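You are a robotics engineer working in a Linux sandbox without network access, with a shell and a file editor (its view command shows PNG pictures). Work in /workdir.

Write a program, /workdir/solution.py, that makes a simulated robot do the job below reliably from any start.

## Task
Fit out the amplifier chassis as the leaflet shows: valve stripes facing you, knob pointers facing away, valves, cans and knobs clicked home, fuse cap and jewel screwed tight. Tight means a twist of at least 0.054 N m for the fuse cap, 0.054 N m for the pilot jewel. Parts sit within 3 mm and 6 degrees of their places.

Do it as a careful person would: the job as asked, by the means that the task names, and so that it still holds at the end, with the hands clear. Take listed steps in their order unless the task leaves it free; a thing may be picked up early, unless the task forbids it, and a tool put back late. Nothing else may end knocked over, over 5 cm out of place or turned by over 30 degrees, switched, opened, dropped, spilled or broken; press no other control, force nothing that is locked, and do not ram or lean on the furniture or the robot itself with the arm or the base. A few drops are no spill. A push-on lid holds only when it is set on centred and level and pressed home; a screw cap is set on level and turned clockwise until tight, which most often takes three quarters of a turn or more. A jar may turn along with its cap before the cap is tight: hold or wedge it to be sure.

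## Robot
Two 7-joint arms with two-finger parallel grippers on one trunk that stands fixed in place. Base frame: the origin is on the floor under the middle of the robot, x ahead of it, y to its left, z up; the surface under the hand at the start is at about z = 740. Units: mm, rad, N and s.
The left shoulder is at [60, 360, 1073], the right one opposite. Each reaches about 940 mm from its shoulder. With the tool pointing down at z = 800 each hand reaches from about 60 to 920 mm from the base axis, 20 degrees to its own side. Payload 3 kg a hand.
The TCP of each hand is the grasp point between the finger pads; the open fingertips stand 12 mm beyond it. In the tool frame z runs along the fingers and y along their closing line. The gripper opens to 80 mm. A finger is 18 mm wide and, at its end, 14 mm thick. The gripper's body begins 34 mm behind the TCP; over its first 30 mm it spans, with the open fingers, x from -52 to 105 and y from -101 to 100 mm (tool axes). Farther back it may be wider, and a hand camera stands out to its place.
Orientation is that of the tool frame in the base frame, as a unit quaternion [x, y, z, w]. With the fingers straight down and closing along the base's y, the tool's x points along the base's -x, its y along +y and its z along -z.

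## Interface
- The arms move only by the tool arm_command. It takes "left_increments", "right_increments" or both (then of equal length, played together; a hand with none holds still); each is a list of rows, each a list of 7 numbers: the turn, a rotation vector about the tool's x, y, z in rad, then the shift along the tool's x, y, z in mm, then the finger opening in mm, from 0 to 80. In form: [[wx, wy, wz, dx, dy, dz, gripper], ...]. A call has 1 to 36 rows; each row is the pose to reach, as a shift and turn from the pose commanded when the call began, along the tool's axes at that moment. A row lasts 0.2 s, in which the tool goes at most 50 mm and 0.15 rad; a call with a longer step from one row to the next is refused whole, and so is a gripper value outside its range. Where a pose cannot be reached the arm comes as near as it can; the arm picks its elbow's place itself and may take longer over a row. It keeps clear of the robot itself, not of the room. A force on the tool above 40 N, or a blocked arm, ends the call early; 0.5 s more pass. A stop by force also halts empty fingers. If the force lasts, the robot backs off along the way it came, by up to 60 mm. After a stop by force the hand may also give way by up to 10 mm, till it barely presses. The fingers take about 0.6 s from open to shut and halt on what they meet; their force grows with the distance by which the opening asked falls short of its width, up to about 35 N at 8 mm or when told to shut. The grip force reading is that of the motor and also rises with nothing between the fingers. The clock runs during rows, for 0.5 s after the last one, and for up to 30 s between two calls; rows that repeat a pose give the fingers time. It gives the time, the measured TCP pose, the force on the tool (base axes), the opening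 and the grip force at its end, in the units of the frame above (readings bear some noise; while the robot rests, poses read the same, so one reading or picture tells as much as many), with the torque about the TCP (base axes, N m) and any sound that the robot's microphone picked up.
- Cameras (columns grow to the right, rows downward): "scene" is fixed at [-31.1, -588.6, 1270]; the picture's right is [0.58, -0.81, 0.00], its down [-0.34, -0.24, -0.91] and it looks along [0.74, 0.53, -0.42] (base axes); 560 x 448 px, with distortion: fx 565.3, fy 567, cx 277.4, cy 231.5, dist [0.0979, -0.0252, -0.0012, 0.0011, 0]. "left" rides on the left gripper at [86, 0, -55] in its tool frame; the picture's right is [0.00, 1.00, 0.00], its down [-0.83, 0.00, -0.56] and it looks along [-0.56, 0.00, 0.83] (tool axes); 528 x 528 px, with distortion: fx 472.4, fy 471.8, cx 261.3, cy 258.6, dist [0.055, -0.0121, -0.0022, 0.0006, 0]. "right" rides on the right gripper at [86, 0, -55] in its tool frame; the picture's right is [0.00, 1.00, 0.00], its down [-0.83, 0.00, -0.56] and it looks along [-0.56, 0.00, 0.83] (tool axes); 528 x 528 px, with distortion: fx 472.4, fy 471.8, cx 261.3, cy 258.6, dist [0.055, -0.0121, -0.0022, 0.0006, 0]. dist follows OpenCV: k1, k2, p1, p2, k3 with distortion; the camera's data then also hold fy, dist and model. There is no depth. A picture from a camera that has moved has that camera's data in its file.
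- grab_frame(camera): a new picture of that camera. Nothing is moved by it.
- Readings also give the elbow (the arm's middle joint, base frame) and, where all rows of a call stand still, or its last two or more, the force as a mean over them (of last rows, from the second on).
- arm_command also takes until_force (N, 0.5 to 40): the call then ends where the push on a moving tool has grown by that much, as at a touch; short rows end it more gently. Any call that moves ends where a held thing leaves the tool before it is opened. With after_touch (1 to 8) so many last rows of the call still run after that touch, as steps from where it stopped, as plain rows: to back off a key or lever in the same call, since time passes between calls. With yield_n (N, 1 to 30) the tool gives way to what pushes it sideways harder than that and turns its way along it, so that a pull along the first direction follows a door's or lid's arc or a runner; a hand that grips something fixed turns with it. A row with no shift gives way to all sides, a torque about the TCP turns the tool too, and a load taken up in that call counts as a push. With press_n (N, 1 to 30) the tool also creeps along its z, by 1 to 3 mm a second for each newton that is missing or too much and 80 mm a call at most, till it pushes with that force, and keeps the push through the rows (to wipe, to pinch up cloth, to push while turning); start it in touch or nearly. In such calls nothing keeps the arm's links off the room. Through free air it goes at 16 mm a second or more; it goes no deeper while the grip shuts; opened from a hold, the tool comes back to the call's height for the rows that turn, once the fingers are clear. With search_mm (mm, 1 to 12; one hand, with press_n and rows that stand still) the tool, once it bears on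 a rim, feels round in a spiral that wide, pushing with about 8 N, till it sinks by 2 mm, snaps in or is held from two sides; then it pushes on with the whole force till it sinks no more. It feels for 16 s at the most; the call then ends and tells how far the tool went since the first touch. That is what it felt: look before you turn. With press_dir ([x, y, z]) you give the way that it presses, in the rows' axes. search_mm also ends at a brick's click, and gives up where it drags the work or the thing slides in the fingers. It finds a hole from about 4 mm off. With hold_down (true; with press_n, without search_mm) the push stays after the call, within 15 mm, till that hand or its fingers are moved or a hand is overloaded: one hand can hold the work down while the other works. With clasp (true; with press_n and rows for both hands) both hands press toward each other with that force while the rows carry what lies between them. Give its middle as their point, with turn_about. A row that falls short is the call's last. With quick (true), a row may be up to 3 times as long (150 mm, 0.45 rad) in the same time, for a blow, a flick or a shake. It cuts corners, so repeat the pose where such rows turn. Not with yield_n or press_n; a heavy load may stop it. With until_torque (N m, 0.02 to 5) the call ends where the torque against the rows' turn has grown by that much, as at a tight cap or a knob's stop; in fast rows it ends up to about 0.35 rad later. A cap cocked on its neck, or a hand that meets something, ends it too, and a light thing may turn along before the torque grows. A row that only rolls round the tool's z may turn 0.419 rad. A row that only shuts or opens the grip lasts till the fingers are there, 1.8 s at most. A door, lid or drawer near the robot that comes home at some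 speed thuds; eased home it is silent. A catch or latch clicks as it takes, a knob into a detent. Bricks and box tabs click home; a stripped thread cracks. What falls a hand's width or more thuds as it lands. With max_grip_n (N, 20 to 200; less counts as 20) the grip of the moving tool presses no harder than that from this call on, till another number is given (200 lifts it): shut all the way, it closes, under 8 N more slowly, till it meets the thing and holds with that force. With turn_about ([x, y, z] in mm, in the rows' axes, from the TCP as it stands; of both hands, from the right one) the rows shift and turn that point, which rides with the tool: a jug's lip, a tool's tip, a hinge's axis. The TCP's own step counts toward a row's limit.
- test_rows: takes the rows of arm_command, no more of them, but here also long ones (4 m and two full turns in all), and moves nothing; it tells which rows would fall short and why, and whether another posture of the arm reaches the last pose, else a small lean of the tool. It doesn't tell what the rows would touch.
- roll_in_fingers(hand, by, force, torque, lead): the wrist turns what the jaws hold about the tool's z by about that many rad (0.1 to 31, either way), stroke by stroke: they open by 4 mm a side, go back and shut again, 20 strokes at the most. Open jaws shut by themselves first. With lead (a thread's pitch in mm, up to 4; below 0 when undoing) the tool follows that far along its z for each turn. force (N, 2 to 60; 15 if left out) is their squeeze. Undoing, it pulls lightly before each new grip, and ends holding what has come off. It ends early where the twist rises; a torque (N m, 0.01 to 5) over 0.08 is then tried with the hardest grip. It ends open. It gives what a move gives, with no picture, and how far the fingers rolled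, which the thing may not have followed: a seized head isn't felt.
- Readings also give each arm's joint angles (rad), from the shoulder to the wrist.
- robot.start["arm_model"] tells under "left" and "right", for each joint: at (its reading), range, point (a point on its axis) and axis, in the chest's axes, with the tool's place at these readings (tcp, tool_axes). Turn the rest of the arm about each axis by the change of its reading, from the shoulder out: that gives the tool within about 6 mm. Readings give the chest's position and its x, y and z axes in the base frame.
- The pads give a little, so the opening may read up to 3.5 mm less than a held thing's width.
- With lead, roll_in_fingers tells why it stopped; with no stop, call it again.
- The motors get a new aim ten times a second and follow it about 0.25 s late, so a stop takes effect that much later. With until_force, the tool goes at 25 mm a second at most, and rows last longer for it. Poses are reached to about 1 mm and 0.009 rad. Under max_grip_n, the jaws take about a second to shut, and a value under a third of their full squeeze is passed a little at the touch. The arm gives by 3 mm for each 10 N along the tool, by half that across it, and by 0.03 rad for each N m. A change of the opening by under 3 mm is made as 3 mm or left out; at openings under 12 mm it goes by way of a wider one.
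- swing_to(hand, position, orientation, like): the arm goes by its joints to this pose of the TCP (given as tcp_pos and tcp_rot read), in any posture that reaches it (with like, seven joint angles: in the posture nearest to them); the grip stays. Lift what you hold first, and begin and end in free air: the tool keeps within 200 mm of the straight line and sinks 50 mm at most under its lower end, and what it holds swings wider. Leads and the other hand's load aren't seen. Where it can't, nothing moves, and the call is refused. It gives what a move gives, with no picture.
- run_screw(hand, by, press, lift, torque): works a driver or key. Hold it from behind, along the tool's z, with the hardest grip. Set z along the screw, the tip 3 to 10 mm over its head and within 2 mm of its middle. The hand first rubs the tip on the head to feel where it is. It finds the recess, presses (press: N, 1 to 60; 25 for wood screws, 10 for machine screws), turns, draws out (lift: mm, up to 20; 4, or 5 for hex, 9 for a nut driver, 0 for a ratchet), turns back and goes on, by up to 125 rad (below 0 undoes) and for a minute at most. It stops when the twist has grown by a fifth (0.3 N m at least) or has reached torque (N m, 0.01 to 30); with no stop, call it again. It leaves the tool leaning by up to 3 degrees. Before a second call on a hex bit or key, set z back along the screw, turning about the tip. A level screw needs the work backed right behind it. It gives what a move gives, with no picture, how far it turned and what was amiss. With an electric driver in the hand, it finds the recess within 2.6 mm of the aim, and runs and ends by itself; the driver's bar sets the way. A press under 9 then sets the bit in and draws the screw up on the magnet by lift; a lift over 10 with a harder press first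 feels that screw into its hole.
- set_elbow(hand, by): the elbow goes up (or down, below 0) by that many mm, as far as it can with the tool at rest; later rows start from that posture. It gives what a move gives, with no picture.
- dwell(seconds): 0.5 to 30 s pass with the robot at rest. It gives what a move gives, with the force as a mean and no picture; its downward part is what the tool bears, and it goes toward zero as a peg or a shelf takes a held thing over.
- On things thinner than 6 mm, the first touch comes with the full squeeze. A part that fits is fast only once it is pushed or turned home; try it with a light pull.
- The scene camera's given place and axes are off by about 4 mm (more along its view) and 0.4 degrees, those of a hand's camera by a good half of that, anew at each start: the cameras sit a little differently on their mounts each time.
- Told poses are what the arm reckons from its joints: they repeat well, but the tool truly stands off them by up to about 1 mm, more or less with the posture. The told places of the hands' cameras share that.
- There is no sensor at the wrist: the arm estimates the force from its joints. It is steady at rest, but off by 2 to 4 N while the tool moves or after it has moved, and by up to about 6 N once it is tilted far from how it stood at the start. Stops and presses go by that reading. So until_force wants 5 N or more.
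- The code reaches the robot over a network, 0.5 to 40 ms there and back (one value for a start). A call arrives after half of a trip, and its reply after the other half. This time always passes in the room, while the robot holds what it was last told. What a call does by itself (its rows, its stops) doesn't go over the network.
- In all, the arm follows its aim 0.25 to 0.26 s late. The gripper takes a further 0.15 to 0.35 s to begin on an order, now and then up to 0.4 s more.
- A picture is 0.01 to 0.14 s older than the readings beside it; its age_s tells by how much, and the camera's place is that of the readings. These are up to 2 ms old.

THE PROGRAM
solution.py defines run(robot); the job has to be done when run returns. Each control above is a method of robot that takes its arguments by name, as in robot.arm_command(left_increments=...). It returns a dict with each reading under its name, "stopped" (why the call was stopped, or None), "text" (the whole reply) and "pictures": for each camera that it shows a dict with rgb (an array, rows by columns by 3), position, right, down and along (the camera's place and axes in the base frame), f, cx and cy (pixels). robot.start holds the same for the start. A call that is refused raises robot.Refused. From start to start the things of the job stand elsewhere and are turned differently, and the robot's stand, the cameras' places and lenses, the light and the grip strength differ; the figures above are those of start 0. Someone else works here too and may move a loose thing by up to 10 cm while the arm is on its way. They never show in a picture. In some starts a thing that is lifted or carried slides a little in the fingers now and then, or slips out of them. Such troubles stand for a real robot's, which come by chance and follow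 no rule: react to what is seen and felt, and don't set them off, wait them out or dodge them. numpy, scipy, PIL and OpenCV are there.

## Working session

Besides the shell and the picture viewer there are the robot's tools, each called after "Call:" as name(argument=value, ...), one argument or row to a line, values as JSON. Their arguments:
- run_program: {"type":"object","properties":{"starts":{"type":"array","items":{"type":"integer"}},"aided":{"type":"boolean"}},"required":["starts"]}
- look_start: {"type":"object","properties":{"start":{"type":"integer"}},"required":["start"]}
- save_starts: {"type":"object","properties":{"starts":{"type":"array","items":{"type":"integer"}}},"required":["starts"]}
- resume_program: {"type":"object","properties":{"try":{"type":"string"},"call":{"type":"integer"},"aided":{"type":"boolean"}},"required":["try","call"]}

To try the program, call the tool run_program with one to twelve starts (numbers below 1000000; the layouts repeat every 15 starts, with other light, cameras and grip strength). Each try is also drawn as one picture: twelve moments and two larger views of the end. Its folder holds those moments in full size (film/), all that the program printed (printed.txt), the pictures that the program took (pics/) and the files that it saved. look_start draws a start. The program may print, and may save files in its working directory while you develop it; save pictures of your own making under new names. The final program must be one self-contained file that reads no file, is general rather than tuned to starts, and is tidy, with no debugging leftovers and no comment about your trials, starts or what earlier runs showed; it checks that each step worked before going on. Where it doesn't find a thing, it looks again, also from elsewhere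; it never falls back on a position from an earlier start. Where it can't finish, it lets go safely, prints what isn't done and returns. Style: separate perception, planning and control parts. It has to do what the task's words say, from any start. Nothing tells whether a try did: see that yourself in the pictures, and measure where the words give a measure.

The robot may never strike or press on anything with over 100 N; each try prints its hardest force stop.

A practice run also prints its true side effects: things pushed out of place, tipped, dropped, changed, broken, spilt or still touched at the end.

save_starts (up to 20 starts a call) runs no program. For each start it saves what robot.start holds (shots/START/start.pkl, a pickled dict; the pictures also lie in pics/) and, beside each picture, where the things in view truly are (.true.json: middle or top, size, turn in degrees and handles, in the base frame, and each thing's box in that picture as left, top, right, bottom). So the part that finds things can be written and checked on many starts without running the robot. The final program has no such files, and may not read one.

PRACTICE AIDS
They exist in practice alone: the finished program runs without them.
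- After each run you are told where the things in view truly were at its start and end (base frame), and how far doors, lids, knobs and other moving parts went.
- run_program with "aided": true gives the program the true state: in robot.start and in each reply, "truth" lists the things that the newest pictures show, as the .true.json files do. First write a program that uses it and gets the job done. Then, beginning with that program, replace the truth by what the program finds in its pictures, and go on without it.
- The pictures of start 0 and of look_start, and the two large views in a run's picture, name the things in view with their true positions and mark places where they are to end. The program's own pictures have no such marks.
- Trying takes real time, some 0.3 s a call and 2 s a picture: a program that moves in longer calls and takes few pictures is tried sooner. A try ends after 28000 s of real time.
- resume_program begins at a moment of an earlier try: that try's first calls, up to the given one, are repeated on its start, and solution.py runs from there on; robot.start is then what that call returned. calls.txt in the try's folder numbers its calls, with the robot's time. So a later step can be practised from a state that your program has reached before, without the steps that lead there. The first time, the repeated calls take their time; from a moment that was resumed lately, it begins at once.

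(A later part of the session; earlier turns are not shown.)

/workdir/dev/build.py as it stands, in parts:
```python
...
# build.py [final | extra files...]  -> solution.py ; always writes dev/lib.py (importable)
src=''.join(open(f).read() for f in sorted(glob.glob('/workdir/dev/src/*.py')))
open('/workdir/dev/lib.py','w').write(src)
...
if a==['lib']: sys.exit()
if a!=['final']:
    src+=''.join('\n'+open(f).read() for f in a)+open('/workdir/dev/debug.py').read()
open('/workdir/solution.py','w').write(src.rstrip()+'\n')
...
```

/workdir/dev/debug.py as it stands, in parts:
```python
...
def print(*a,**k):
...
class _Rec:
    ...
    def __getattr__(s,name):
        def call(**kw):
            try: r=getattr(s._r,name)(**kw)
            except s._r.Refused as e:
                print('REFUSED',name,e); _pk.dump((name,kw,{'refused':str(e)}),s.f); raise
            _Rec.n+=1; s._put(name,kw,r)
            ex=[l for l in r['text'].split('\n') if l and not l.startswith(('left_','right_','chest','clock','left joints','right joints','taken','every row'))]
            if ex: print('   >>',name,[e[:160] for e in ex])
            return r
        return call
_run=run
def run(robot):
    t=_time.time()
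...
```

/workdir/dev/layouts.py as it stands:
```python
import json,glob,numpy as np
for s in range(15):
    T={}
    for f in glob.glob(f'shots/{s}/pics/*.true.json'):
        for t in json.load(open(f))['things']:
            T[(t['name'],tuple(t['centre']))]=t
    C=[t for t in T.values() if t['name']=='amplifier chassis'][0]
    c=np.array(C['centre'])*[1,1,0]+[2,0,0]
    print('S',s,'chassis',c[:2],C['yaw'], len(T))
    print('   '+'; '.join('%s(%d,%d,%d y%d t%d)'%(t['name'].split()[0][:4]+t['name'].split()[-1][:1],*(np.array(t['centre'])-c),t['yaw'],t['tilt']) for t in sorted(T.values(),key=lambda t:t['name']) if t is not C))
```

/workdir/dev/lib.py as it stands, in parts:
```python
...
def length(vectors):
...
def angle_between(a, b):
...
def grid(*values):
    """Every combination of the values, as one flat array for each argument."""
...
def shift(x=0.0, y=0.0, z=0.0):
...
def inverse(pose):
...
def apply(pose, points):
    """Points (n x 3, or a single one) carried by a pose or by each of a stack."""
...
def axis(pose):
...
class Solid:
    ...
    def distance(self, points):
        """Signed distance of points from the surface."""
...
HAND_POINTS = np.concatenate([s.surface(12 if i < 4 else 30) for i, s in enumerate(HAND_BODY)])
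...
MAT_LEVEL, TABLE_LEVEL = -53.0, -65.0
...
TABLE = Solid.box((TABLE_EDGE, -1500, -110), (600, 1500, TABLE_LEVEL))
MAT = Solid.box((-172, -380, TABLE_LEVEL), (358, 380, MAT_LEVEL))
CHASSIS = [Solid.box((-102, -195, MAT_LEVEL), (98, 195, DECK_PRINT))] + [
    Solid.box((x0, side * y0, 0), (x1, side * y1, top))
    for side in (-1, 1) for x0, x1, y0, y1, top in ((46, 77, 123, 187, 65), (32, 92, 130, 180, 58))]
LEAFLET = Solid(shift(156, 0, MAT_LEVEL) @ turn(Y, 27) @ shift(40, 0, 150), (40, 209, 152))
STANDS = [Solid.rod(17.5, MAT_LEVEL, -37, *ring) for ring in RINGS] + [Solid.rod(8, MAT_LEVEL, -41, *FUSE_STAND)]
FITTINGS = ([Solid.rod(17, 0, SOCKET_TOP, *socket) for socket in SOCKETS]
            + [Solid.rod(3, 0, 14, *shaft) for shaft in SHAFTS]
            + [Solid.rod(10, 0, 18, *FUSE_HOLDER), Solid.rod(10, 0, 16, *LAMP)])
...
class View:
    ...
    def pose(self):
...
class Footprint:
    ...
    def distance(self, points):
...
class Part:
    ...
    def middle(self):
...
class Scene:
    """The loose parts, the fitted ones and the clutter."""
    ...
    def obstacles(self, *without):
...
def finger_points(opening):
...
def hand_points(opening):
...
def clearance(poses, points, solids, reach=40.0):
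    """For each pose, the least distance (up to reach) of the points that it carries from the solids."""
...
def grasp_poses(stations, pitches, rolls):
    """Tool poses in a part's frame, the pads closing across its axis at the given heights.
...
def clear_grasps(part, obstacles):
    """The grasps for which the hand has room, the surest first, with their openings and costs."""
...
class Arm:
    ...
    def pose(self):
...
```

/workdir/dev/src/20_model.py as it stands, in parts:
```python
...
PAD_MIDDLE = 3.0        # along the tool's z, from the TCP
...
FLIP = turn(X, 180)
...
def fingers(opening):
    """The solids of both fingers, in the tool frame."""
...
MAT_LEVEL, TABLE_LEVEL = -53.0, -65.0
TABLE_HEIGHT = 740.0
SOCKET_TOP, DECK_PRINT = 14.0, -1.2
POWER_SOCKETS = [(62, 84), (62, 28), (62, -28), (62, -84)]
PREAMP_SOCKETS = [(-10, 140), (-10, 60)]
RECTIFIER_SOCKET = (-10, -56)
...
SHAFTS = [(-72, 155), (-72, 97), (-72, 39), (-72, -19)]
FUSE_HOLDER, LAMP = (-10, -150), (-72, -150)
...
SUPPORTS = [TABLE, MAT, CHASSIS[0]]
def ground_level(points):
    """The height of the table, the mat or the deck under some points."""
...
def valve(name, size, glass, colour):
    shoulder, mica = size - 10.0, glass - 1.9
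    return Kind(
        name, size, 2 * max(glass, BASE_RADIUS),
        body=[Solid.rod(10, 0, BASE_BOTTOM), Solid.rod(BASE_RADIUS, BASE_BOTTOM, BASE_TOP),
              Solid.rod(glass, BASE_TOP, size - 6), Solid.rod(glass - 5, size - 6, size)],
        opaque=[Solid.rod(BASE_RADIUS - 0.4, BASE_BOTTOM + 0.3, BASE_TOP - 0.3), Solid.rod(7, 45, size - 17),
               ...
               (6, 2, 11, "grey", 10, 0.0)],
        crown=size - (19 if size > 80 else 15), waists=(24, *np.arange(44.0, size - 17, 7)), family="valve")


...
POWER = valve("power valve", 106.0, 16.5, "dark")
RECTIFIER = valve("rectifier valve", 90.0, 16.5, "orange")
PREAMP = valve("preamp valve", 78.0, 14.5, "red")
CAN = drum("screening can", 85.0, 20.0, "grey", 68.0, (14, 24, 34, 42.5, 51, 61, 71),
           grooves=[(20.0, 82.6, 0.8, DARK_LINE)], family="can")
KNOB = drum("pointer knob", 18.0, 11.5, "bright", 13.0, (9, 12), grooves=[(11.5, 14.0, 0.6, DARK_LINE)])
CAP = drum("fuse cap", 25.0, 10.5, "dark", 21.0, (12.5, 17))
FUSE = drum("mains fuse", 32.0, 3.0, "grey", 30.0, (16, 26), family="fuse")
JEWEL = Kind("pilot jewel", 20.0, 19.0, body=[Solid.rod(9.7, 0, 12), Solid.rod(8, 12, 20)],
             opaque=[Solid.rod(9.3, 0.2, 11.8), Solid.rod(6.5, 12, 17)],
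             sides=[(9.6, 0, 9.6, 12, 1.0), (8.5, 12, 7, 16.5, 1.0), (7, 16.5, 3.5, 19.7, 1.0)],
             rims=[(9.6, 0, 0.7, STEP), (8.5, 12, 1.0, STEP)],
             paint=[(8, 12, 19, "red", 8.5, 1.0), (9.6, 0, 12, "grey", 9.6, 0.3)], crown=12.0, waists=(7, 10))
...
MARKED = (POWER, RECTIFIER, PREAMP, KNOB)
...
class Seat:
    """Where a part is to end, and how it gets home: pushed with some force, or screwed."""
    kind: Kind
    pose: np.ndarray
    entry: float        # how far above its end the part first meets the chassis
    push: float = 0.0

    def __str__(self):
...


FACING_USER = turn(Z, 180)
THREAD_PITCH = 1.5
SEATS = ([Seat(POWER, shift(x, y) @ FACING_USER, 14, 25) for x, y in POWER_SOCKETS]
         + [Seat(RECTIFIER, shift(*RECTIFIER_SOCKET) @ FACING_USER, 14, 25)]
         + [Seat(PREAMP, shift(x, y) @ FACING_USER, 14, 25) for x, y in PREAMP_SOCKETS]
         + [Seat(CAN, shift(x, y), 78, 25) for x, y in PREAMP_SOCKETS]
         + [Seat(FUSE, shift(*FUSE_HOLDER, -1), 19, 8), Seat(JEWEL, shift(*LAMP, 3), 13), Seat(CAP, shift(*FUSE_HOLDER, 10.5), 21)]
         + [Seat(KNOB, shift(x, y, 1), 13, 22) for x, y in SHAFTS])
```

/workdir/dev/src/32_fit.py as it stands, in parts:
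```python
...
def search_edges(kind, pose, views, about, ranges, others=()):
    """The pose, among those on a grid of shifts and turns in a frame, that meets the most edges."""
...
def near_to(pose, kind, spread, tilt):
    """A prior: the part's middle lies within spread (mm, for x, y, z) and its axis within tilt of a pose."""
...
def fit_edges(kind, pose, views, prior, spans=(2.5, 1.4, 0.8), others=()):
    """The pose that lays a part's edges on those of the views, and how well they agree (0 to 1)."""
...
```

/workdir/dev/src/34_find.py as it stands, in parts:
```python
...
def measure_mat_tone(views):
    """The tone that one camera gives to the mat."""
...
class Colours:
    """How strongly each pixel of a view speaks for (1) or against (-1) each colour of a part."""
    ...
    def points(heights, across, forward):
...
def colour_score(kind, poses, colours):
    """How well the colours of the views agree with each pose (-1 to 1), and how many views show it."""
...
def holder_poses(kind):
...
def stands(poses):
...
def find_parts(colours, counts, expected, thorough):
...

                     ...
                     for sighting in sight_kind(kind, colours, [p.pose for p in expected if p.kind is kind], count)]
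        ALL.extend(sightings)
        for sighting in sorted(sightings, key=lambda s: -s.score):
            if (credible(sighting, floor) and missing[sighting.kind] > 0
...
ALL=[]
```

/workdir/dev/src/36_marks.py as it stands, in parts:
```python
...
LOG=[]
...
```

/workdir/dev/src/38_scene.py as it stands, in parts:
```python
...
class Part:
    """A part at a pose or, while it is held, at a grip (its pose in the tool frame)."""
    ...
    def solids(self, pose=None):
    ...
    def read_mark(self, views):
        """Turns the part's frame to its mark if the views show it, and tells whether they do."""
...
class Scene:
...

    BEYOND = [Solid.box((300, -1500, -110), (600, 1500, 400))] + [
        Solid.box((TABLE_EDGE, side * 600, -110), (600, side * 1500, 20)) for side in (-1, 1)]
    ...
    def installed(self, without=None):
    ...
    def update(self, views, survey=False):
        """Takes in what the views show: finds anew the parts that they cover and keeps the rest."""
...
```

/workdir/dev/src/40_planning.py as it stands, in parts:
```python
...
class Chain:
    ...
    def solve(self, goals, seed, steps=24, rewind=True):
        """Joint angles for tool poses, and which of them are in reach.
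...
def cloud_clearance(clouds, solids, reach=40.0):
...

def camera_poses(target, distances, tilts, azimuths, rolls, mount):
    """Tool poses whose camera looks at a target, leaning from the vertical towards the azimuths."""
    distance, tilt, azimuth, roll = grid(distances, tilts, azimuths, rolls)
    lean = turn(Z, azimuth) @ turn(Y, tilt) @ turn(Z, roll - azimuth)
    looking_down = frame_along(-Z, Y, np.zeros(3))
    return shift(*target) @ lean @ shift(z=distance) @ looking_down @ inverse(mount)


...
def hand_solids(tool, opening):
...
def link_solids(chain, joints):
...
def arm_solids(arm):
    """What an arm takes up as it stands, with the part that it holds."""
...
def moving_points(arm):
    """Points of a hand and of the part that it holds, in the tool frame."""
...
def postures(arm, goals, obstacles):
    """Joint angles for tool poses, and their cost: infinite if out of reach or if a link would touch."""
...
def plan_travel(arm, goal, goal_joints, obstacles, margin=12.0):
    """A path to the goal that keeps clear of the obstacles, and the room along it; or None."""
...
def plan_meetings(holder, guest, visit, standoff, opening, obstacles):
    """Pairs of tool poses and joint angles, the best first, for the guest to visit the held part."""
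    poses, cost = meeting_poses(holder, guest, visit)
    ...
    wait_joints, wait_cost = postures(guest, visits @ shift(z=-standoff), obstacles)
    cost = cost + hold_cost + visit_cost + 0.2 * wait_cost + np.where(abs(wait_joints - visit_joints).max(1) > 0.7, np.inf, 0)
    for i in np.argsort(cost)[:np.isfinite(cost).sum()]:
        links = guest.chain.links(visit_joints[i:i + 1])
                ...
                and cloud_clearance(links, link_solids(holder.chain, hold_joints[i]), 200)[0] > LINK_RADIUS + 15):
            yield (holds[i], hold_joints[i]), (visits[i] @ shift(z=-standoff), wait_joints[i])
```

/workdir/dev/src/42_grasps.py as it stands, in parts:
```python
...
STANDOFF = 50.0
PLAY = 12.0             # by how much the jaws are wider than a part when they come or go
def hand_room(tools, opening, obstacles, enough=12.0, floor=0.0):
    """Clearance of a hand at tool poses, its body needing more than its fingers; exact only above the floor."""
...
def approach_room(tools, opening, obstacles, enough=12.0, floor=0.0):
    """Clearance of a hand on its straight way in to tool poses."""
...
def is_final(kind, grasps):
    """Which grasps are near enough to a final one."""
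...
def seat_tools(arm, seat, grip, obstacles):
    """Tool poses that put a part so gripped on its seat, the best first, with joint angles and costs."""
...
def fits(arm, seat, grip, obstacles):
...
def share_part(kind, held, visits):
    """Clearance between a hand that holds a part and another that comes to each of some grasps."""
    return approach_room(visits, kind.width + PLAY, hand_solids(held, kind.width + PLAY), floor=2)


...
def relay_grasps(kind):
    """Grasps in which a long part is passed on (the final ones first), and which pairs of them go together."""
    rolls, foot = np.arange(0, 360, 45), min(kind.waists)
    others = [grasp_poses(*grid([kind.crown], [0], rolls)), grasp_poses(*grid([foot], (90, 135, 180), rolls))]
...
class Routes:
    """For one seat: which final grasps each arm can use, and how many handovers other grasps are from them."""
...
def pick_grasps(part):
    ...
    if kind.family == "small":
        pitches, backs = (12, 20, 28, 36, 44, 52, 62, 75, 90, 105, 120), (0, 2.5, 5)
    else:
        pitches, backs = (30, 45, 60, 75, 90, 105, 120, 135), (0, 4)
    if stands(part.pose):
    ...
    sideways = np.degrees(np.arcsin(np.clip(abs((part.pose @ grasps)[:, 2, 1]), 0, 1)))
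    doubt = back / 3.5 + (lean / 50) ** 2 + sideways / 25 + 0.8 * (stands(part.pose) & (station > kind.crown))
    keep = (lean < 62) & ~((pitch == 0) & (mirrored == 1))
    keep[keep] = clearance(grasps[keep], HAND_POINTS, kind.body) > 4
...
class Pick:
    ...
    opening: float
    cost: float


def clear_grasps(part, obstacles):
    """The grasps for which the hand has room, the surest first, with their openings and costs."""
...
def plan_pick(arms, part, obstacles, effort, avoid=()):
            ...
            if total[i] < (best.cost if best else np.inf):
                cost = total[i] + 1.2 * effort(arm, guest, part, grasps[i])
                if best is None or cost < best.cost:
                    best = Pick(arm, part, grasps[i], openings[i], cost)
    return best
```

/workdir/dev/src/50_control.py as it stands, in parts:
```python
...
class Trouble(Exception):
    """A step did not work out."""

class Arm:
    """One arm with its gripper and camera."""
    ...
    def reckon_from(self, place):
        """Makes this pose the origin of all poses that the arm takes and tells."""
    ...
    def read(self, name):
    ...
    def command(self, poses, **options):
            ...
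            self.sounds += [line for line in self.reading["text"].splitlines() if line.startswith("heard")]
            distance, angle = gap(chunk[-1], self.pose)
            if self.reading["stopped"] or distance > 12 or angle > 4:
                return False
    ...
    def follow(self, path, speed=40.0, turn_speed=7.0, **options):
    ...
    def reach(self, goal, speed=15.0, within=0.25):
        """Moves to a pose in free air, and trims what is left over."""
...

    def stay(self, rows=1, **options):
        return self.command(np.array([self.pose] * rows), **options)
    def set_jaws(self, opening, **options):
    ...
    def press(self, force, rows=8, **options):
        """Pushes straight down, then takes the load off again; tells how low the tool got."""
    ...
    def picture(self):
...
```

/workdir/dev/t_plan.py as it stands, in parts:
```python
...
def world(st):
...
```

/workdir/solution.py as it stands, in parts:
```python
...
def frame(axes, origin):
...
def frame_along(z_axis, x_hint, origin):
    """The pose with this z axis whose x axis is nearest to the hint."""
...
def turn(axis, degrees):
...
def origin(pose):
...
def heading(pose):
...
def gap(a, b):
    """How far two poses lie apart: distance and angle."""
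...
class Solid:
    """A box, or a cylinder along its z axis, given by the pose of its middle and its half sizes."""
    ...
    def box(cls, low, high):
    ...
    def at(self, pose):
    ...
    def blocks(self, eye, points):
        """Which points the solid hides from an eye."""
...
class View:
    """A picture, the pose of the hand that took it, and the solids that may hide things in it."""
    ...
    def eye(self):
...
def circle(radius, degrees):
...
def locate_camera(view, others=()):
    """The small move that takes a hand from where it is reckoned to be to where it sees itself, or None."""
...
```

```bash
cd /workdir/dev; export OMP_NUM_THREADS=1
cat > t_why.py <<'E'
from t_plan import *
cases=[(0,187,249),(1,222,320),(2,106,216),(3,100,399),(4,-178,212),(6,-16,213),(6,92,-423),(7,77,225),(7,132,-391),(9,-35,289),(9,82,239),(9,-187,-317),(10,-34,218),(10,-62,300),(11,-129,167),(11,45,288),(11,108,-239)]
def name(s):
    if isinstance(s,Footprint): return 'clut%d'%(s.top-TABLE_LEVEL)
    for n,l in (('table',[TABLE]),('mat',[MAT]),('leaf',[LEAFLET]),('chas',CHASSIS),('ring',STANDS),('fit',FITTINGS),('beyond',Scene.BEYOND)):
        if any(s is x for x in l): return n
    return 'part'
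for st,x,y in cases:
    arms,sc=world(st); p=min(sc.loose,key=lambda p:length(p.middle[:2]-[x,y])); k=p.kind
    ob=[s for s in sc.obstacles(p) if s.distance(p.middle[None])[0]<330]
    up=inverse(p.pose)[:3,:3]@Z; fu=np.degrees(np.arctan2(up[1],up[0]))
    S=np.arange(16,k.length-6,4) if k.family=='valve' else np.arange(4,k.length-3,3 if k.length<40 else 6)
    s,pi,r,b,m=grid(S,(30,45,60,75,90,105,120,135,150) if k.length>40 else np.arange(0,181,15),fu+np.arange(-30,31,10),(0,3,6),(0,1))
    G=grasp_poses(s,pi*(1-2*m),r+180*m)@shift(z=-b); T=p.pose@G; keep=angle_between(axis(T),-Z)<62
    idx=np.flatnonzero(keep); T=T[keep]; op=k.width+4
    rf=clearance(T,finger_points(round(op)),ob,5); o=np.argsort(-rf)[:400]; rb=clearance(T[o],HAND_POINTS,ob,6)-1; tot=np.minimum(rf[o],rb); j=o[tot.argmax()]; i=idx[j]
    lim=min(ob,key=lambda s:s.distance(apply(T[j],hand_points(op))).min())
    print(st,k.name,p.middle.round(),'axis',axis(p.pose).round(2),'best fingers %.1f both %.1f'%(rf.max(),tot.max()),'s%d p%d r%d b%d m%d'%(s[i],pi[i],r[i]-fu,b[i],m[i]),name(lim),'n>0.5:',(tot>0.5).sum(),'now',len(clear_grasps(p,sc.obstacles(p))[0]),flush=True)
E
python3 t_why.py
```

```text
0 preamp valve [187. 249. -37.] axis [-0.83 -0.56 -0.05] best fingers 5.0 both -25.0 s40 p90 r20 b6 m0 leaf n>0.5: 0 now 0
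1 preamp valve [222. 320. -37.] axis [ 0.35 -0.93 -0.04] best fingers 5.0 both -1.0 s16 p150 r0 b3 m1 beyond n>0.5: 0 now 0
2 power valve [106. 216. -36.] axis [-0.94  0.33  0.01] best fingers 5.0 both -3.0 s24 p90 r0 b3 m1 chas n>0.5: 0 now 0
3 rectifier valve [100. 399. -49.] axis [-1.    0.06 -0.  ] best fingers 2.0 both 2.0 s80 p75 r10 b6 m1 clut8 n>0.5: 16 now 0
4 rectifier valve [-178.  212.  -40.] axis [-0.95 -0.11 -0.3 ] best fingers 2.0 both 0.0 s20 p105 r30 b6 m0 part n>0.5: 0 now 0
6 power valve [-16. 213. -37.] axis [-1.   -0.01  0.01] best fingers -12.0 both -12.0 s88 p90 r30 b6 m1 chas n>0.5: 0 now 0
6 pilot jewel [  92. -423.  -55.] axis [0.92 0.39 0.01] best fingers -4.0 both -4.0 s16 p75 r-20 b6 m1 clut19 n>0.5: 0 now 0
7 preamp valve [ 77. 225. -37.] axis [ 0.99 -0.11 -0.04] best fingers 0.0 both -7.0 s60 p60 r10 b6 m0 leaf n>0.5: 0 now 0
7 pointer knob [ 132. -391.  -53.] axis [ 0.42 -0.91 -0.03] best fingers 1.0 both 1.0 s10 p75 r10 b6 m1 mat n>0.5: 4 now 0
9 rectifier valve [-35. 289. -36.] axis [ 1.    0.01 -0.  ] best fingers 5.0 both 5.0 s16 p90 r-10 b6 m0 ring n>0.5: 75 now 0
9 preamp valve [ 82. 239. -37.] axis [ 0.25 -0.97 -0.04] best fingers 3.0 both 2.0 s64 p105 r-10 b6 m1 chas n>0.5: 2 now 0
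9 pointer knob [-187. -317.  -53.] axis [ 0.98 -0.19 -0.03] best fingers 5.0 both 5.0 s4 p105 r0 b6 m1 mat n>0.5: 56 now 0
10 power valve [-34. 218. -37.] axis [0.99 0.14 0.  ] best fingers -2.0 both -4.0 s92 p90 r-20 b6 m1 chas n>0.5: 0 now 0
10 preamp valve [-62. 300. -37.] axis [ 1.   -0.05 -0.04] best fingers 5.0 both 5.0 s36 p105 r-10 b6 m1 mat n>0.5: 155 now 1
11 rectifier valve [-129.  167.  -36.] axis [-0.11 -0.99  0.02] best fingers -1.0 both -1.0 s80 p75 r20 b6 m0 chas n>0.5: 0 now 0
11 preamp valve [ 45. 288. -38.] axis [-0.97  0.25 -0.03] best fingers 2.0 both 1.0 s16 p90 r20 b6 m1 mat n>0.5: 2 now 0
11 screening can [ 108. -239.  -33.] axis [-0.85 -0.52 -0.01] best fingers 5.0 both 4.0 s76 p60 r-10 b6 m0 chas n>0.5: 1 now 0
```

```bash
cd /workdir; rm -f tmp/m.png; python3 - <<'E'
import cv2,numpy as np,glob
ims=[cv2.imread(glob.glob(f'shots/{s}/pics/*scene.png')[0]) for s in (1,13)]
cv2.imwrite('tmp/m.png',cv2.resize(np.hstack(ims),None,fx=1.3,fy=1.3,interpolation=cv2.INTER_CUBIC))
E
python3 dev/layouts.py | tail -6
```

```text
S 12 chassis [700. -25.] -90.0 16
   mainf(31,-245,768 y-90 t0); piloj(-57,-344,762 y-89 t0); poink(-199,-232,751 y-92 t90); poink(-153,-98,761 y-159 t0); poink(-166,-319,761 y-118 t0); poink(-130,-360,761 y7 t0); powev(106,367,768 y-65 t90); powev(173,327,768 y51 t90); powev(64,301,768 y-69 t90); powev(114,255,807 y-96 t0); preav(-28,295,768 y87 t94); preav(42,255,793 y-78 t0); rectv(-171,104,767 y114 t88); screc(88,-271,772 y133 t90); screc(185,-401,768 y-90 t79)
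S 13 chassis [500. -25.] -90.0 16
   fusec(78,-348,764 y-13 t0); mainf(31,-245,768 y-90 t0); poink(-77,-395,751 y7 t90); poink(-136,-66,761 y21 t0); poink(-135,16,761 y-90 t0); poink(-82,-296,761 y-64 t0); powev(124,400,756 y97 t91); powev(116,354,768 y-69 t91); powev(-183,409,756 y147 t91); powev(177,283,768 y27 t90); preav(50,388,765 y112 t113); preav(90,276,768 y-39 t90); rectv(-156,151,768 y-121 t92); screc(83,-275,772 y52 t90); screc(152,-374,772 y-115 t90)
S 14 chassis [500. -25.] -90.0 16
   fusec(-127,-205,764 y-3 t0); mainf(31,-245,768 y-90 t0); poink(23,-283,761 y-41 t0); poink(163,-349,761 y-108 t0); poink(-95,-362,761 y85 t0); poink(-185,-372,754 y-122 t39); powev(-151,-54,768 y-65 t90); powev(-91,453,756 y138 t90); powev(-153,346,768 y-70 t90); powev(181,294,768 y22 t90); preav(119,346,767 y-18 t92); preav(42,255,793 y-78 t0); rectv(-164,68,768 y-83 t91); screc(120,-275,772 y-153 t90); screc(133,-417,760 y-93 t90)
```

View /workdir/tmp/m.png

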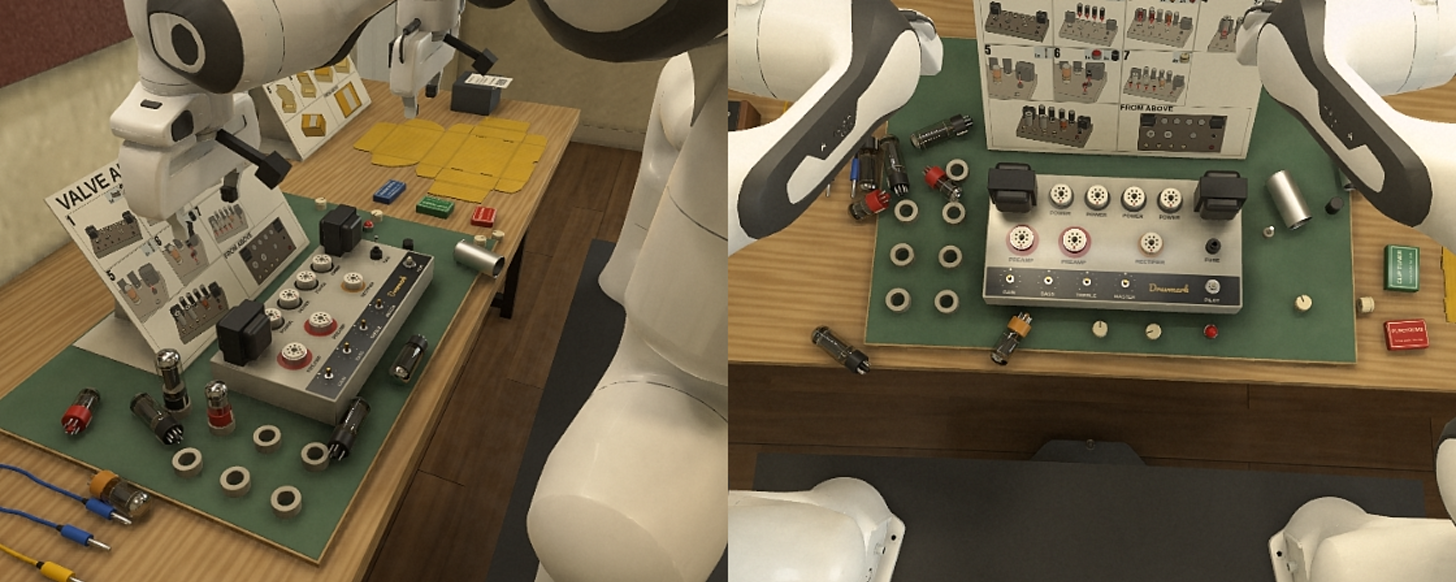

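```bash
cd /workdir/dev; python3 - <<'E'
import re
def sub(f,a,b,c=1):
    s=open('src/'+f).read(); assert a in s,(f,a); open('src/'+f,'w').write(s.replace(a,b,c))
sub('34_find.py','        ALL.extend(sightings)\n','        ALL.extend(sightings)  #D\n'); sub('34_find.py','ALL=[]\n','ALL=[]  #D\n')
s=open('src/36_marks.py').read(); s=re.sub(r'^(\s*LOG.*)$',r'\1  #D',s,flags=re.M); open('src/36_marks.py','w').write(s)
sub('38_scene.py','Solid.box((300, -1500','Solid.box((362, -1500')
sub('20_model.py','waists=(24, *np.arange(44.0, size - 17, 7))','waists=(24, 18, 31, *np.arange(38.0, size - 10, 7))')
sub('20_model.py','(14, 24, 34, 42.5, 51, 61, 71)','(14, 7, 24, 34, 42.5, 51, 61, 71, 78)')
sub('20_model.py','13.0, (9, 12), grooves','13.0, (9, 12, 6), grooves')
sub('40_planning.py','''def camera_poses(target, distances, tilts, azimuths, rolls, mount):
    """Tool poses whose camera looks at a target, leaning from the vertical towards the azimuths."""
    distance, tilt, azimuth, roll = grid(distances, tilts, azimuths, rolls)
    lean = turn(Z, azimuth) @ turn(Y, tilt) @ turn(Z, roll - azimuth)
    looking_down = frame_along(-Z, Y, np.zeros(3))
    return shift(*target) @ lean @ shift(z=distance) @ looking_down @ inverse(mount)
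''','''def plan_looks(arm, target, distance, tilt, azimuth, roll, obstacles):
    """Tool poses whose camera looks at a target, about as wished, and what each falls short of the wish.

    The camera leans from the vertical towards the azimuth; its roll is free if None."""
    farther, steeper, aside, rolled = grid((1, 1.25, 1.6), (0, -12, -25, 10), (0, -25, 25, -55, 55), np.arange(-180, 180, 45))
    lean = turn(Z, azimuth + aside) @ turn(Y, tilt + steeper) @ turn(Z, (roll or 0) + rolled - azimuth - aside)
    cameras = shift(*target) @ lean @ shift(z=distance * farther) @ frame_along(-Z, Y, np.zeros(3))
    cost = 4 * (farther - 1) + abs(steeper) / 12 + abs(aside) / 25 + (roll is not None) * abs(rolled) / 30
    screens = [solid for solid in obstacles if isinstance(solid, Solid) and solid.distance(np.array([target]))[0] > 0]
    for point in target + circle(10, np.array([0, 120, 240])):
        cost += 2 * np.any([solid.blocks(point, origin(cameras)) for solid in screens], 0)
    tools = cameras @ inverse(arm.mount)
    clear = clearance(tools, moving_points(arm), obstacles, 25) > 20
    return tools[clear], cost[clear]
''')
sub('40_planning.py','''    cost = cost + hold_cost + visit_cost + 0.2 * wait_cost + np.where(abs(wait_joints - visit_joints).max(1) > 0.7, np.inf, 0)
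''','''    smooth = abs(wait_joints - visit_joints).max(1) < 0.7
    smooth &= holder.chain.solve(holds @ shift(z=-standoff), hold_joints, 10, False)[1]
    cost = np.where(smooth, cost + hold_cost + visit_cost + 0.2 * wait_cost, np.inf)
''')
sub('42_grasps.py','''    """Clearance between a hand that holds a part and another that comes to each of some grasps."""
    return approach_room(visits, kind.width + PLAY, hand_solids(held, kind.width + PLAY), floor=2)
''','''    """Clearance between a hand that holds a part and then leaves, and another that comes to each of some grasps."""
    opening = kind.width + PLAY
    room = approach_room(visits, opening, hand_solids(held, opening), floor=2)
    for back in (20, STANDOFF):
        left = room > 2
        room[left] = np.minimum(room[left], hand_room(visits[left], opening, hand_solids(held @ shift(z=-back), opening), floor=2))
    return room
''')
sub('42_grasps.py','rolls, foot = np.arange(0, 360, 45), min(kind.waists)','rolls, foot = np.arange(0, 360, 45), kind.waists[0]')
sub('42_grasps.py','''(12, 20, 28, 36, 44, 52, 62, 75, 90, 105, 120), (0, 2.5, 5)''','''(12, 20, 28, 36, 44, 52, 62, 75, 90, 105, 120), (0, 2.5, 5.5)''')
sub('42_grasps.py','''(30, 45, 60, 75, 90, 105, 120, 135), (0, 4)''','''(30, 45, 60, 75, 90, 105, 120, 135), (0, 3, 5.5)''')
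sub('42_grasps.py','''    doubt = back / 3.5 + (lean / 50) ** 2 + sideways / 25 + 0.8 * (stands(part.pose) & (station > kind.crown))
''','''    overhang = np.maximum(abs(station - kind.length / 2) - (kind.length / 2 - 14), 0) * (kind.length > 60)
    doubt = back / 3.5 + (lean / 50) ** 2 + sideways / 25 + overhang / 6 + 0.8 * (stands(part.pose) & (station > kind.crown))
''')
s=open('src/50_control.py').read()
s=s.replace('''class Arm:''','''class Lost(Trouble):
    """A part is not where it was thought to be."""


class Arm:''')
s=s.replace('''            distance, angle = gap(chunk[-1], self.pose)
''','''            if self.part and not self.jaws and self.opening < 2.5:
                kind, self.part = self.part.kind, None
                raise Lost(f"the {kind.name} left the {self.side} hand")
            distance, angle = gap(chunk[-1], self.pose)
''')
s=s.replace('''    def stay(self''','''    def feel(self, goal, force, speed=5.0):
        """Moves towards a pose until something is in the way, and tells how far short of it that was."""
        for _ in range(4):
            before = gap(self.pose, goal)[0]
            if self.move(goal, speed, until_force=force) or before - gap(self.pose, goal)[0] < 1.0:
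                break
        return gap(self.pose, goal)[0]

    def stay(self''')
open('src/50_control.py','w').write(s)
E
cat > src/44_moves.py <<'E'


# =============================================================================
# Planning: dragging, setting down and screwing
# =============================================================================

def inset(points, level):
    """How far points lie inside the outline of what has its top at this level."""
    support = min(SUPPORTS, key=lambda solid: abs(origin(solid.pose)[2] + solid.half[2] - level))
    return (support.half[:2] - abs(points - origin(support.pose))[..., :2]).min(-1)


def free_drags(part, obstacles):
    """Moves (along and across its axis) that a part can make on the ground, the shortest first, and their frame."""
    about = frame_along(Z, axis(part.pose), part.middle)
    distances, level, moves = np.arange(0.0, 110.0, 4.0), ground_level(part.middle), []
    for direction in circle(1, np.arange(0, 360, 30)):
        steps = distances[:, None] * (about[:3, :3] @ direction)
        room = clearance(shift(*(steps + 2.5 * Z).T) @ part.pose, part.kind.points, obstacles, 5)
        inside = inset(part.middle + steps, level)
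        free = np.logical_and.accumulate((room > min(room[0], 0) - 1.5) & (inside > min(inside[0], 18) - 1))
        moves += [distances[i] * direction for i in (3, 5, 8, 11, 15, 20, 26) if free[i]]
    return sorted(moves, key=lambda move: length(move * [1, 1.6, 0])), about


def plan_drag(arms, part, obstacles):
    """How to drag a part with the shut fingers to where it can be picked: an arm and tool poses, or None.

    Across its axis the part rolls, and goes half as far as the fingers: so it is moved only a little at a time."""
    moves, about = free_drags(part, obstacles)
    best_cost, best = np.inf, None
    for move in moves:
        cost = length(move) / 25
        if cost > best_cost - 1.5:
            break
        cost += clear_grasps(Part(part.kind, shift(*about[:3, :3] @ move) @ part.pose), obstacles)[2].min(initial=np.inf)
        if cost < best_cost:
            stroke = plan_drag_stroke(arms, part, about, move * min(1, 13 / max(abs(move[1]), 1e-6)), obstacles)
            best_cost, best = (cost, stroke) if stroke else (best_cost, best)
    return best


def plan_drag_stroke(arms, part, about, move, obstacles):
    """The arm that best drags a part by this move, and its poses at the start and at the end; or None."""
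    offset, yaw, lean = grid(np.array([0, -0.25, 0.25]) * part.kind.length, np.arange(0, 360, 15), (0, -20, 20))
    spots = apply(part.pose, part.kind.middle + offset[:, None] * Z) + Z * part.kind.width / 2 - about[:3, 1] * move[1] / 2
    starts = shift(*spots.T) @ turn(Z, yaw) @ turn(Y, lean) @ FLIP @ shift(z=-12)
    travel = about[:3, :3] @ (move * [1, 2, 0])
    room = np.min([hand_room(shift(*travel * done) @ starts, 0, obstacles) for done in np.linspace(0, 1, 5)], 0)
    cost = 12 / np.maximum(room, 0.1) + abs(offset) / 15 + abs(lean) / 20
    best_cost, best, starts, cost = np.inf, None, starts[room > 2], cost[room > 2]
    for arm in arms if len(starts) else ():
        joints, strain = postures(arm, starts, obstacles)
        total = np.where(arm.chain.solve(shift(*travel) @ starts, joints, 10, False)[1], cost + strain, np.inf)
        if total.min() < best_cost:
            best_cost, best = total.min(), (arm, starts[total.argmin()], shift(*travel) @ starts[total.argmin()])
    return best


def resting_poses(part, obstacles):
    """Poses in which the held part could be left in the open, upright if the grip allows it, and their costs."""
    kind, tool = part.kind, inverse(part.grip)
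    upright = angle_between(axis(tool), -Z) < 58
    if upright and len(holder_poses(kind)):
        spots, attitude = origin(holder_poses(kind)), np.eye(4)
        room = np.full(len(spots), 40.0)
    else:
        spots = np.stack(grid(np.arange(-140, 161, 20), np.arange(-340, 341, 20), [MAT_LEVEL]), -1)
        room = cloud_clearance(spots[:, None] + 12 * Z, [solid for solid in obstacles if solid not in (TABLE, MAT)], 110)
        lying = inverse(frame_along(-axis(tool) * [1, 1, 0] + 1e-6 * X, Z, kind.middle))
        attitude = np.eye(4) if upright else shift(z=kind.width / 2) @ lying
    keep = room > (kind.width if upright else kind.length) / 2 + 14
    index, yaw = grid(np.flatnonzero(keep), np.arange(0, 360, 30))
    index = index.astype(int)
    return shift(*spots[index].T) @ turn(Z, yaw) @ attitude, 60 / room[index]


def plan_set_down(arm, arms, obstacles, effort):
    """The pose at which the held part is best left to be picked up again (if effort is given), or None."""
    part = arm.part
    poses, cost = resting_poses(part, obstacles)
    tools = poses @ inverse(part.grip)
    others = [solid for solid in obstacles if solid not in (TABLE, MAT)]
    clear = hand_room(tools, part.kind.width + PLAY, others, floor=8) > 8
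    clear[clear] = clearance(tools[clear], HAND_POINTS, [MAT]) > 1
    if not clear.any():
        return None
    poses, cost = poses[clear], cost[clear] + postures(arm, tools[clear], obstacles)[1]
    best_cost, best = np.inf, None
    for _ in range(8):
        i = cost.argmin()
        if not np.isfinite(cost[i]) or best_cost < 4:
            break
        pick = effort and plan_pick(arms, Part(part.kind, poses[i], marked=part.marked), obstacles, effort)
        total = (pick.cost + 2 * pick.effort if pick else 50) if effort else 0
        if total < best_cost:
            best_cost, best = total, poses[i]
        distances, angles = gap(poses[i], poses)
        cost = np.where((distances < 120) & (angles < 50), np.inf, cost)
    return best


def plan_strokes(arm, seat, obstacles):
    """The tool pose from which a part is screwed in, and by how many degrees it may be turned from there."""
    yaws = np.arange(360.0, 0.0, -5.0)
    tools = seat.pose @ turn(Z, yaws) @ inverse(arm.part.grip)
    room = hand_room(tools, seat.kind.width + 8, obstacles, 8)
    joints, strain = postures(arm, tools, obstacles)
    usable = (room > 3) & np.isfinite(strain)
    for stroke in (120, 90, 60, 30):
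        window = (np.arange(len(yaws))[:, None] + np.arange(stroke // 5 + 1)) % len(yaws)
        smooth = abs(np.diff(joints[window], axis=1)).max((1, 2)) < 0.5
        cost = np.where(usable[window].all(1) & smooth, 8 / np.maximum(room[window].min(1), 1) + strain[window].max(1), np.inf)
        if np.isfinite(cost).any():
            return tools[cost.argmin()], stroke
    return None
E
python3 - <<'E'
def sub(f,a,b,c=1):
    s=open('/workdir/dev/src/'+f).read(); assert a in s,(f,a); open('/workdir/dev/src/'+f,'w').write(s.replace(a,b,c))
sub('42_grasps.py','''    cost: float

''','''    cost: float
    effort: float

''')
sub('42_grasps.py','''                cost = total[i] + 1.2 * effort(arm, guest, part, grasps[i])
                if best is None or cost < best.cost:
                    best = Pick(arm, part, grasps[i], openings[i], cost)''','''                changes = effort(arm, guest, part, grasps[i])
                if best is None or total[i] + 1.2 * changes < best.cost:
                    best = Pick(arm, part, grasps[i], openings[i], total[i] + 1.2 * changes, changes)''')
s=open('/workdir/dev/src/32_fit.py').read()
s+='''

def between_pads(kind, tool, grip):
    """A prior: the part lies near a grip, square to the pads and midway between them."""
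    loose, station = near_to(tool @ grip, kind, 4.0, 8.0), apply(inverse(grip), Z * PAD_MIDDLE) * Z

    def misfit(poses):
        local = inverse(tool) @ poses
        return np.c_[loose(poses), apply(local, station)[:, 1] / 0.3, axis(local)[:, 1] / np.radians(0.8)]
    return misfit


def fit_in_hand(kind, grip, view, reach=6.0):
    """The grip in which the hand's own camera sees a part, within some mm of the expected one, and the agreement."""
    about = view.tool @ shift(z=PAD_MIDDLE)
    shifts, swings = np.linspace(-reach, reach, 13), np.linspace(-1, 1, 11) * reach * 1.5
    pose = search_edges(kind, view.tool @ grip, [view], about, (shifts, [0], shifts, [0], swings, [0]))
    pose, agreement = fit_edges(kind, pose, [view], between_pads(kind, view.tool, inverse(view.tool) @ pose), (2.0, 1.2, 0.7, 0.5))
    return inverse(view.tool) @ pose, agreement


def track(kind, pose, view, others=()):
    """The pose of a part in a new view, a few mm at most from the expected one, and the agreement."""
    shifts = np.linspace(-3, 3, 13)
    about = frame(view.pose[:3, :3], apply(pose, kind.middle))
    pose = search_edges(kind, pose, [view], about, (shifts, shifts, [0], [0], [0], [0]), others)
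    return fit_edges(kind, pose, [view], near_to(pose, kind, 1.0, 1.5), (1.6, 1.0, 0.6), others)
'''
open('/workdir/dev/src/32_fit.py','w').write(s)
s=open('/workdir/dev/build.py').read()
s=s.replace("if a!=['final']:","if a==['final']: src=''.join(l for l in src.splitlines(True) if not l.rstrip().endswith('#D'))\nelse:")
open('/workdir/dev/build.py','w').write(s)
E
cat > src/55_bench.py <<'E'


# =============================================================================
# Control: moving about the bench and looking at it
# =============================================================================

class Bench:
    """Both arms, and what they know of the things in front of them."""

    PARKS = {"left": shift(380, 560, 1050) @ turn(Y, 180), "right": shift(380, -480, 1050) @ turn(Y, 180)}
    UNEXPLORED = [Solid.box((200, -2000, 0), (2000, 2000, 900)), Solid.box((640, -2000, 0), (2000, 2000, 1030))]
    OVERVIEWS = [(610, 60), (520, -80), (520, 200), (700, 200), (700, -80)]
    SURVEY = {"right": [(-150, -90), (-110, -310), (0, -340), (110, -310)],
              "left": [(-150, 110), (-110, 350), (10, 380), (120, 320)]}

    def __init__(self, robot):
        self.arms = [Arm(robot, side) for side in ("right", "left")]
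        self.scene = None

    def other(self, arm):
        return self.arms[arm is self.arms[0]]

    def obstacles(self, arm, *without):
        return (self.scene.obstacles(*without) if self.scene else self.UNEXPLORED) + arm_solids(self.other(arm))

    def travel(self, arm, goals, costs=0.0, obstacles=None):
        """Takes a hand to the best of some poses to which there is a way."""
        obstacles = obstacles or self.obstacles(arm)
        goals = np.reshape(goals, (-1, 4, 4))
        for _ in range(3 if len(goals) else 0):
            joints, effort = postures(arm, goals, obstacles)
            effort = effort + costs
            ways = (plan_travel(arm, goals[i], joints[i], obstacles) for i in np.argsort(effort)[:min(np.isfinite(effort).sum(), 8)])
            way = next(filter(None, ways), None)
            if way is None:
                break
            path, room = way
            room = ndimage.minimum_filter1d(room, 3)[1:]
            if arm.follow(path, np.clip(1.3 * room, 7, 40), np.clip(0.4 * room, 3, 7)):
                return
            print('travel short', arm.side, np.round(gap(path[-1], arm.pose)), np.round(arm.joints, 2).tolist())  #D
            if arm.reading["stopped"]:
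                raise Trouble(f"the {arm.side} arm was stopped on its way")
        raise Trouble(f"the {arm.side} arm has no way to go")

    def park(self, arm):
        place = arm.base @ self.PARKS[arm.side]
        if gap(arm.pose, place)[0] > 70:
            yaws, rises = grid((0, -45, 45, -90, 90), (0, 60))
            self.travel(arm, shift(z=rises) @ place @ turn(Z, yaws), abs(yaws) / 60 + rises / 60)

    def view(self, arm):
        hands = [solid.at(arm.pose) for solid in fingers(arm.opening)]
        other = self.other(arm)
        hands += hand_solids(other.pose, other.opening) + link_solids(other.chain, other.joints)
        return View(arm.picture(), arm.pose, arm.mount, hands, CHASSIS if self.scene else (), arm.mat_tone)

    def look(self, arm, target, distance, tilt=0.0, azimuth=180.0, roll=None, without=()):
        """A view of a target from about the wished side, in a list that is empty if the arm cannot get there."""
        goals, costs = plan_looks(arm, np.array(target, float), distance, tilt, azimuth, roll, self.obstacles(arm, *without))
        try:
            self.travel(arm, goals, costs)
        except Trouble:
            return []
        return [self.view(arm)]

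    def find_chassis(self):
        """Makes the chassis the origin of all poses."""
        for arm, around in itertools.product(self.arms, self.OVERVIEWS):
            self.park(self.other(arm))
            for view in self.look(arm, (*around, TABLE_HEIGHT - TABLE_LEVEL), 450, 20, roll=0):
                chassis = find_chassis(view, around)
                if chassis is not None:
                    for each in self.arms:
                        each.reckon_from(chassis)
                    self.scene = Scene()
                    return
        raise Trouble("the chassis is nowhere to be seen")

    def calibrate(self, arm):
        """Measures where the arm's camera sits on its hand, and where the chassis stands for this arm."""
        own = 1 if arm.side == "left" else -1
        angles = [(34, 180, 0), (34, 230, 50), (34, 130, -50), (8, 180, 0), (25, 180 - own * 90, -own * 90),
                  (12, 180 - own * 20, 180), (48, 180 - own * 20, -own * 20)]
        views = []
        for distance in (270, 320):
            for angle in angles:
                views += self.look(arm, (30, 20, SOCKET_TOP + 1), distance, *angle)
            found = calibrate(views, np.eye(4))
            if found:
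                arm.mount = found[0]
                return arm.reckon_from(found[1])
        raise Trouble(f"the {arm.side} camera could not be calibrated")

    def survey_views(self, arm, tilt=0.0):
        self.park(self.other(arm))
        views = [view for spot in self.SURVEY[arm.side] for view in self.look(arm, (*spot, MAT_LEVEL + 1), 370, tilt)]
        if views and arm.mat_tone is None:
            arm.mat_tone = measure_mat_tone(views)
        for view in views:
            view.mat_tone = arm.mat_tone
        return views

    def explore(self):
        """Finds the chassis, calibrates both arms on it, and finds the parts."""
        self.find_chassis()
        views = []
        for arm in self.arms:
            self.park(self.other(arm))
            self.calibrate(arm)
            views += self.survey_views(arm)
        self.scene.update(views, survey=True)

    def survey(self, tilt):
        self.scene.update([view for arm in self.arms for view in self.survey_views(arm, tilt)], survey=True)

    def inspect(self, arm, part):
        """Looks closely at a part from two sides, and returns it as it is then found."""
        self.park(self.other(arm))
        along = 90.0 if stands(part.pose) else heading(frame_along(Z, axis(part.pose), part.middle))
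        side = along + (90 if part.kind.family == "valve" or stands(part.pose) else 0)
        distance = 140 + 0.4 * part.kind.length
        views = [view for azimuth in (side, side + 180) for view in self.look(arm, part.middle + 6 * Z, distance, 35, azimuth, without=[part])]
        if not views:
            raise Trouble(f"the {part.kind.name} cannot be looked at")
        found = [fresh for fresh in self.scene.update(views) if fresh.kind is part.kind]
        if not found:
            found = self.look_around(arm, part)
        nearest = min(found, key=lambda fresh: length(fresh.middle - part.middle))
        if length(nearest.middle - part.middle) > 25:
            raise Trouble(f"the {part.kind.name} has been moved")
        nearest.read_mark(views)
        return nearest

    def look_around(self, arm, part):
        """Searches the surroundings of the place where a part was."""
        views = [view for azimuth in (130, 230) for view in self.look(arm, part.middle + 6 * Z, 320, 15, azimuth)]
        found = [fresh for fresh in self.scene.update(views) if fresh.kind is part.kind]
        if not found:
            raise Lost(f"the {part.kind.name} is not where it was")
        return found
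E
cat > src/60_skills.py <<'E'


# =============================================================================
# Control: handling parts
# =============================================================================

class Hands:
    """The moves by which a part gets from the bench to its seat."""

    FAINT = 0.13            # edges that agree less than this with a picture are not those of the part
    NUDGES = [(0, 0, 0), (1.3, 0, 0), (-1.3, 0, 0), (0, 1.2, 3), (0, -1.2, -3), (2.6, 0, -3), (-2.6, 0, 3)]
    TIGHT = 0.08            # N m

    def __init__(self, bench):
        self.bench, self.scene = bench, bench.scene

    def take(self, arm, part):
        """Shuts the jaws on a part."""
        arm.set_jaws(0, max_grip_n=200)
        print('take', arm.side, part.kind.name, 'opening', arm.opening)  #D
        if not max(part.kind.width - 7, 2.5) < arm.opening < part.kind.width + 2.5:
            arm.set_jaws(max(arm.opening, part.kind.width) + 8)
            arm.move(arm.pose @ shift(z=-STANDOFF), 12)
            raise Trouble(f"the jaws did not shut on the {part.kind.name}")
        grip = inverse(arm.pose) @ part.pose
        station = apply(inverse(grip), Z * PAD_MIDDLE) * Z
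        squared = frame_along(axis(grip) * [1, 0, 1], grip[:3, 0], apply(grip, station) * [1, 0, 1]) @ shift(*-station)
        arm.part, part.grip = part, squared

    def let_go(self, arm, play=PLAY):
        part, arm.part = arm.part, None
        part.pose, part.grip = arm.pose @ part.grip, None
        arm.set_jaws(part.kind.width + play)
        return part

    def check_grip(self, arm):
        """Measures with the hand's own camera how the part lies in the fingers."""
        part, view = arm.part, self.bench.view(arm)
        grip, agreement = fit_in_hand(part.kind, part.grip, view)
        if agreement < 2 * self.FAINT:
            about = shift(z=PAD_MIDDLE)
            slid = [about @ turn(Y, swing) @ inverse(about) @ part.grip @ shift(z=slide) for swing, slide in zip(*grid((-25, -12, 0, 12, 25), (-12, 0, 12)))]
            other, better = max((fit_in_hand(part.kind, guess, view) for guess in slid), key=lambda fit: fit[1])
            grip, agreement = (other, better) if better > agreement + 0.06 else (grip, agreement)
        print('grip', arm.side, 'agree %.2f' % agreement, 'moved', apply(grip, part.kind.middle) - apply(part.grip, part.kind.middle), '%.1f deg' % angle_between(axis(grip), axis(part.grip)), GRIP(grip))  #D
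        if agreement > self.FAINT:
            part.grip = grip
        part.pose = arm.pose @ part.grip
        part.read_mark([view])
        TRUTH(self.bench, part)  #D
        return view

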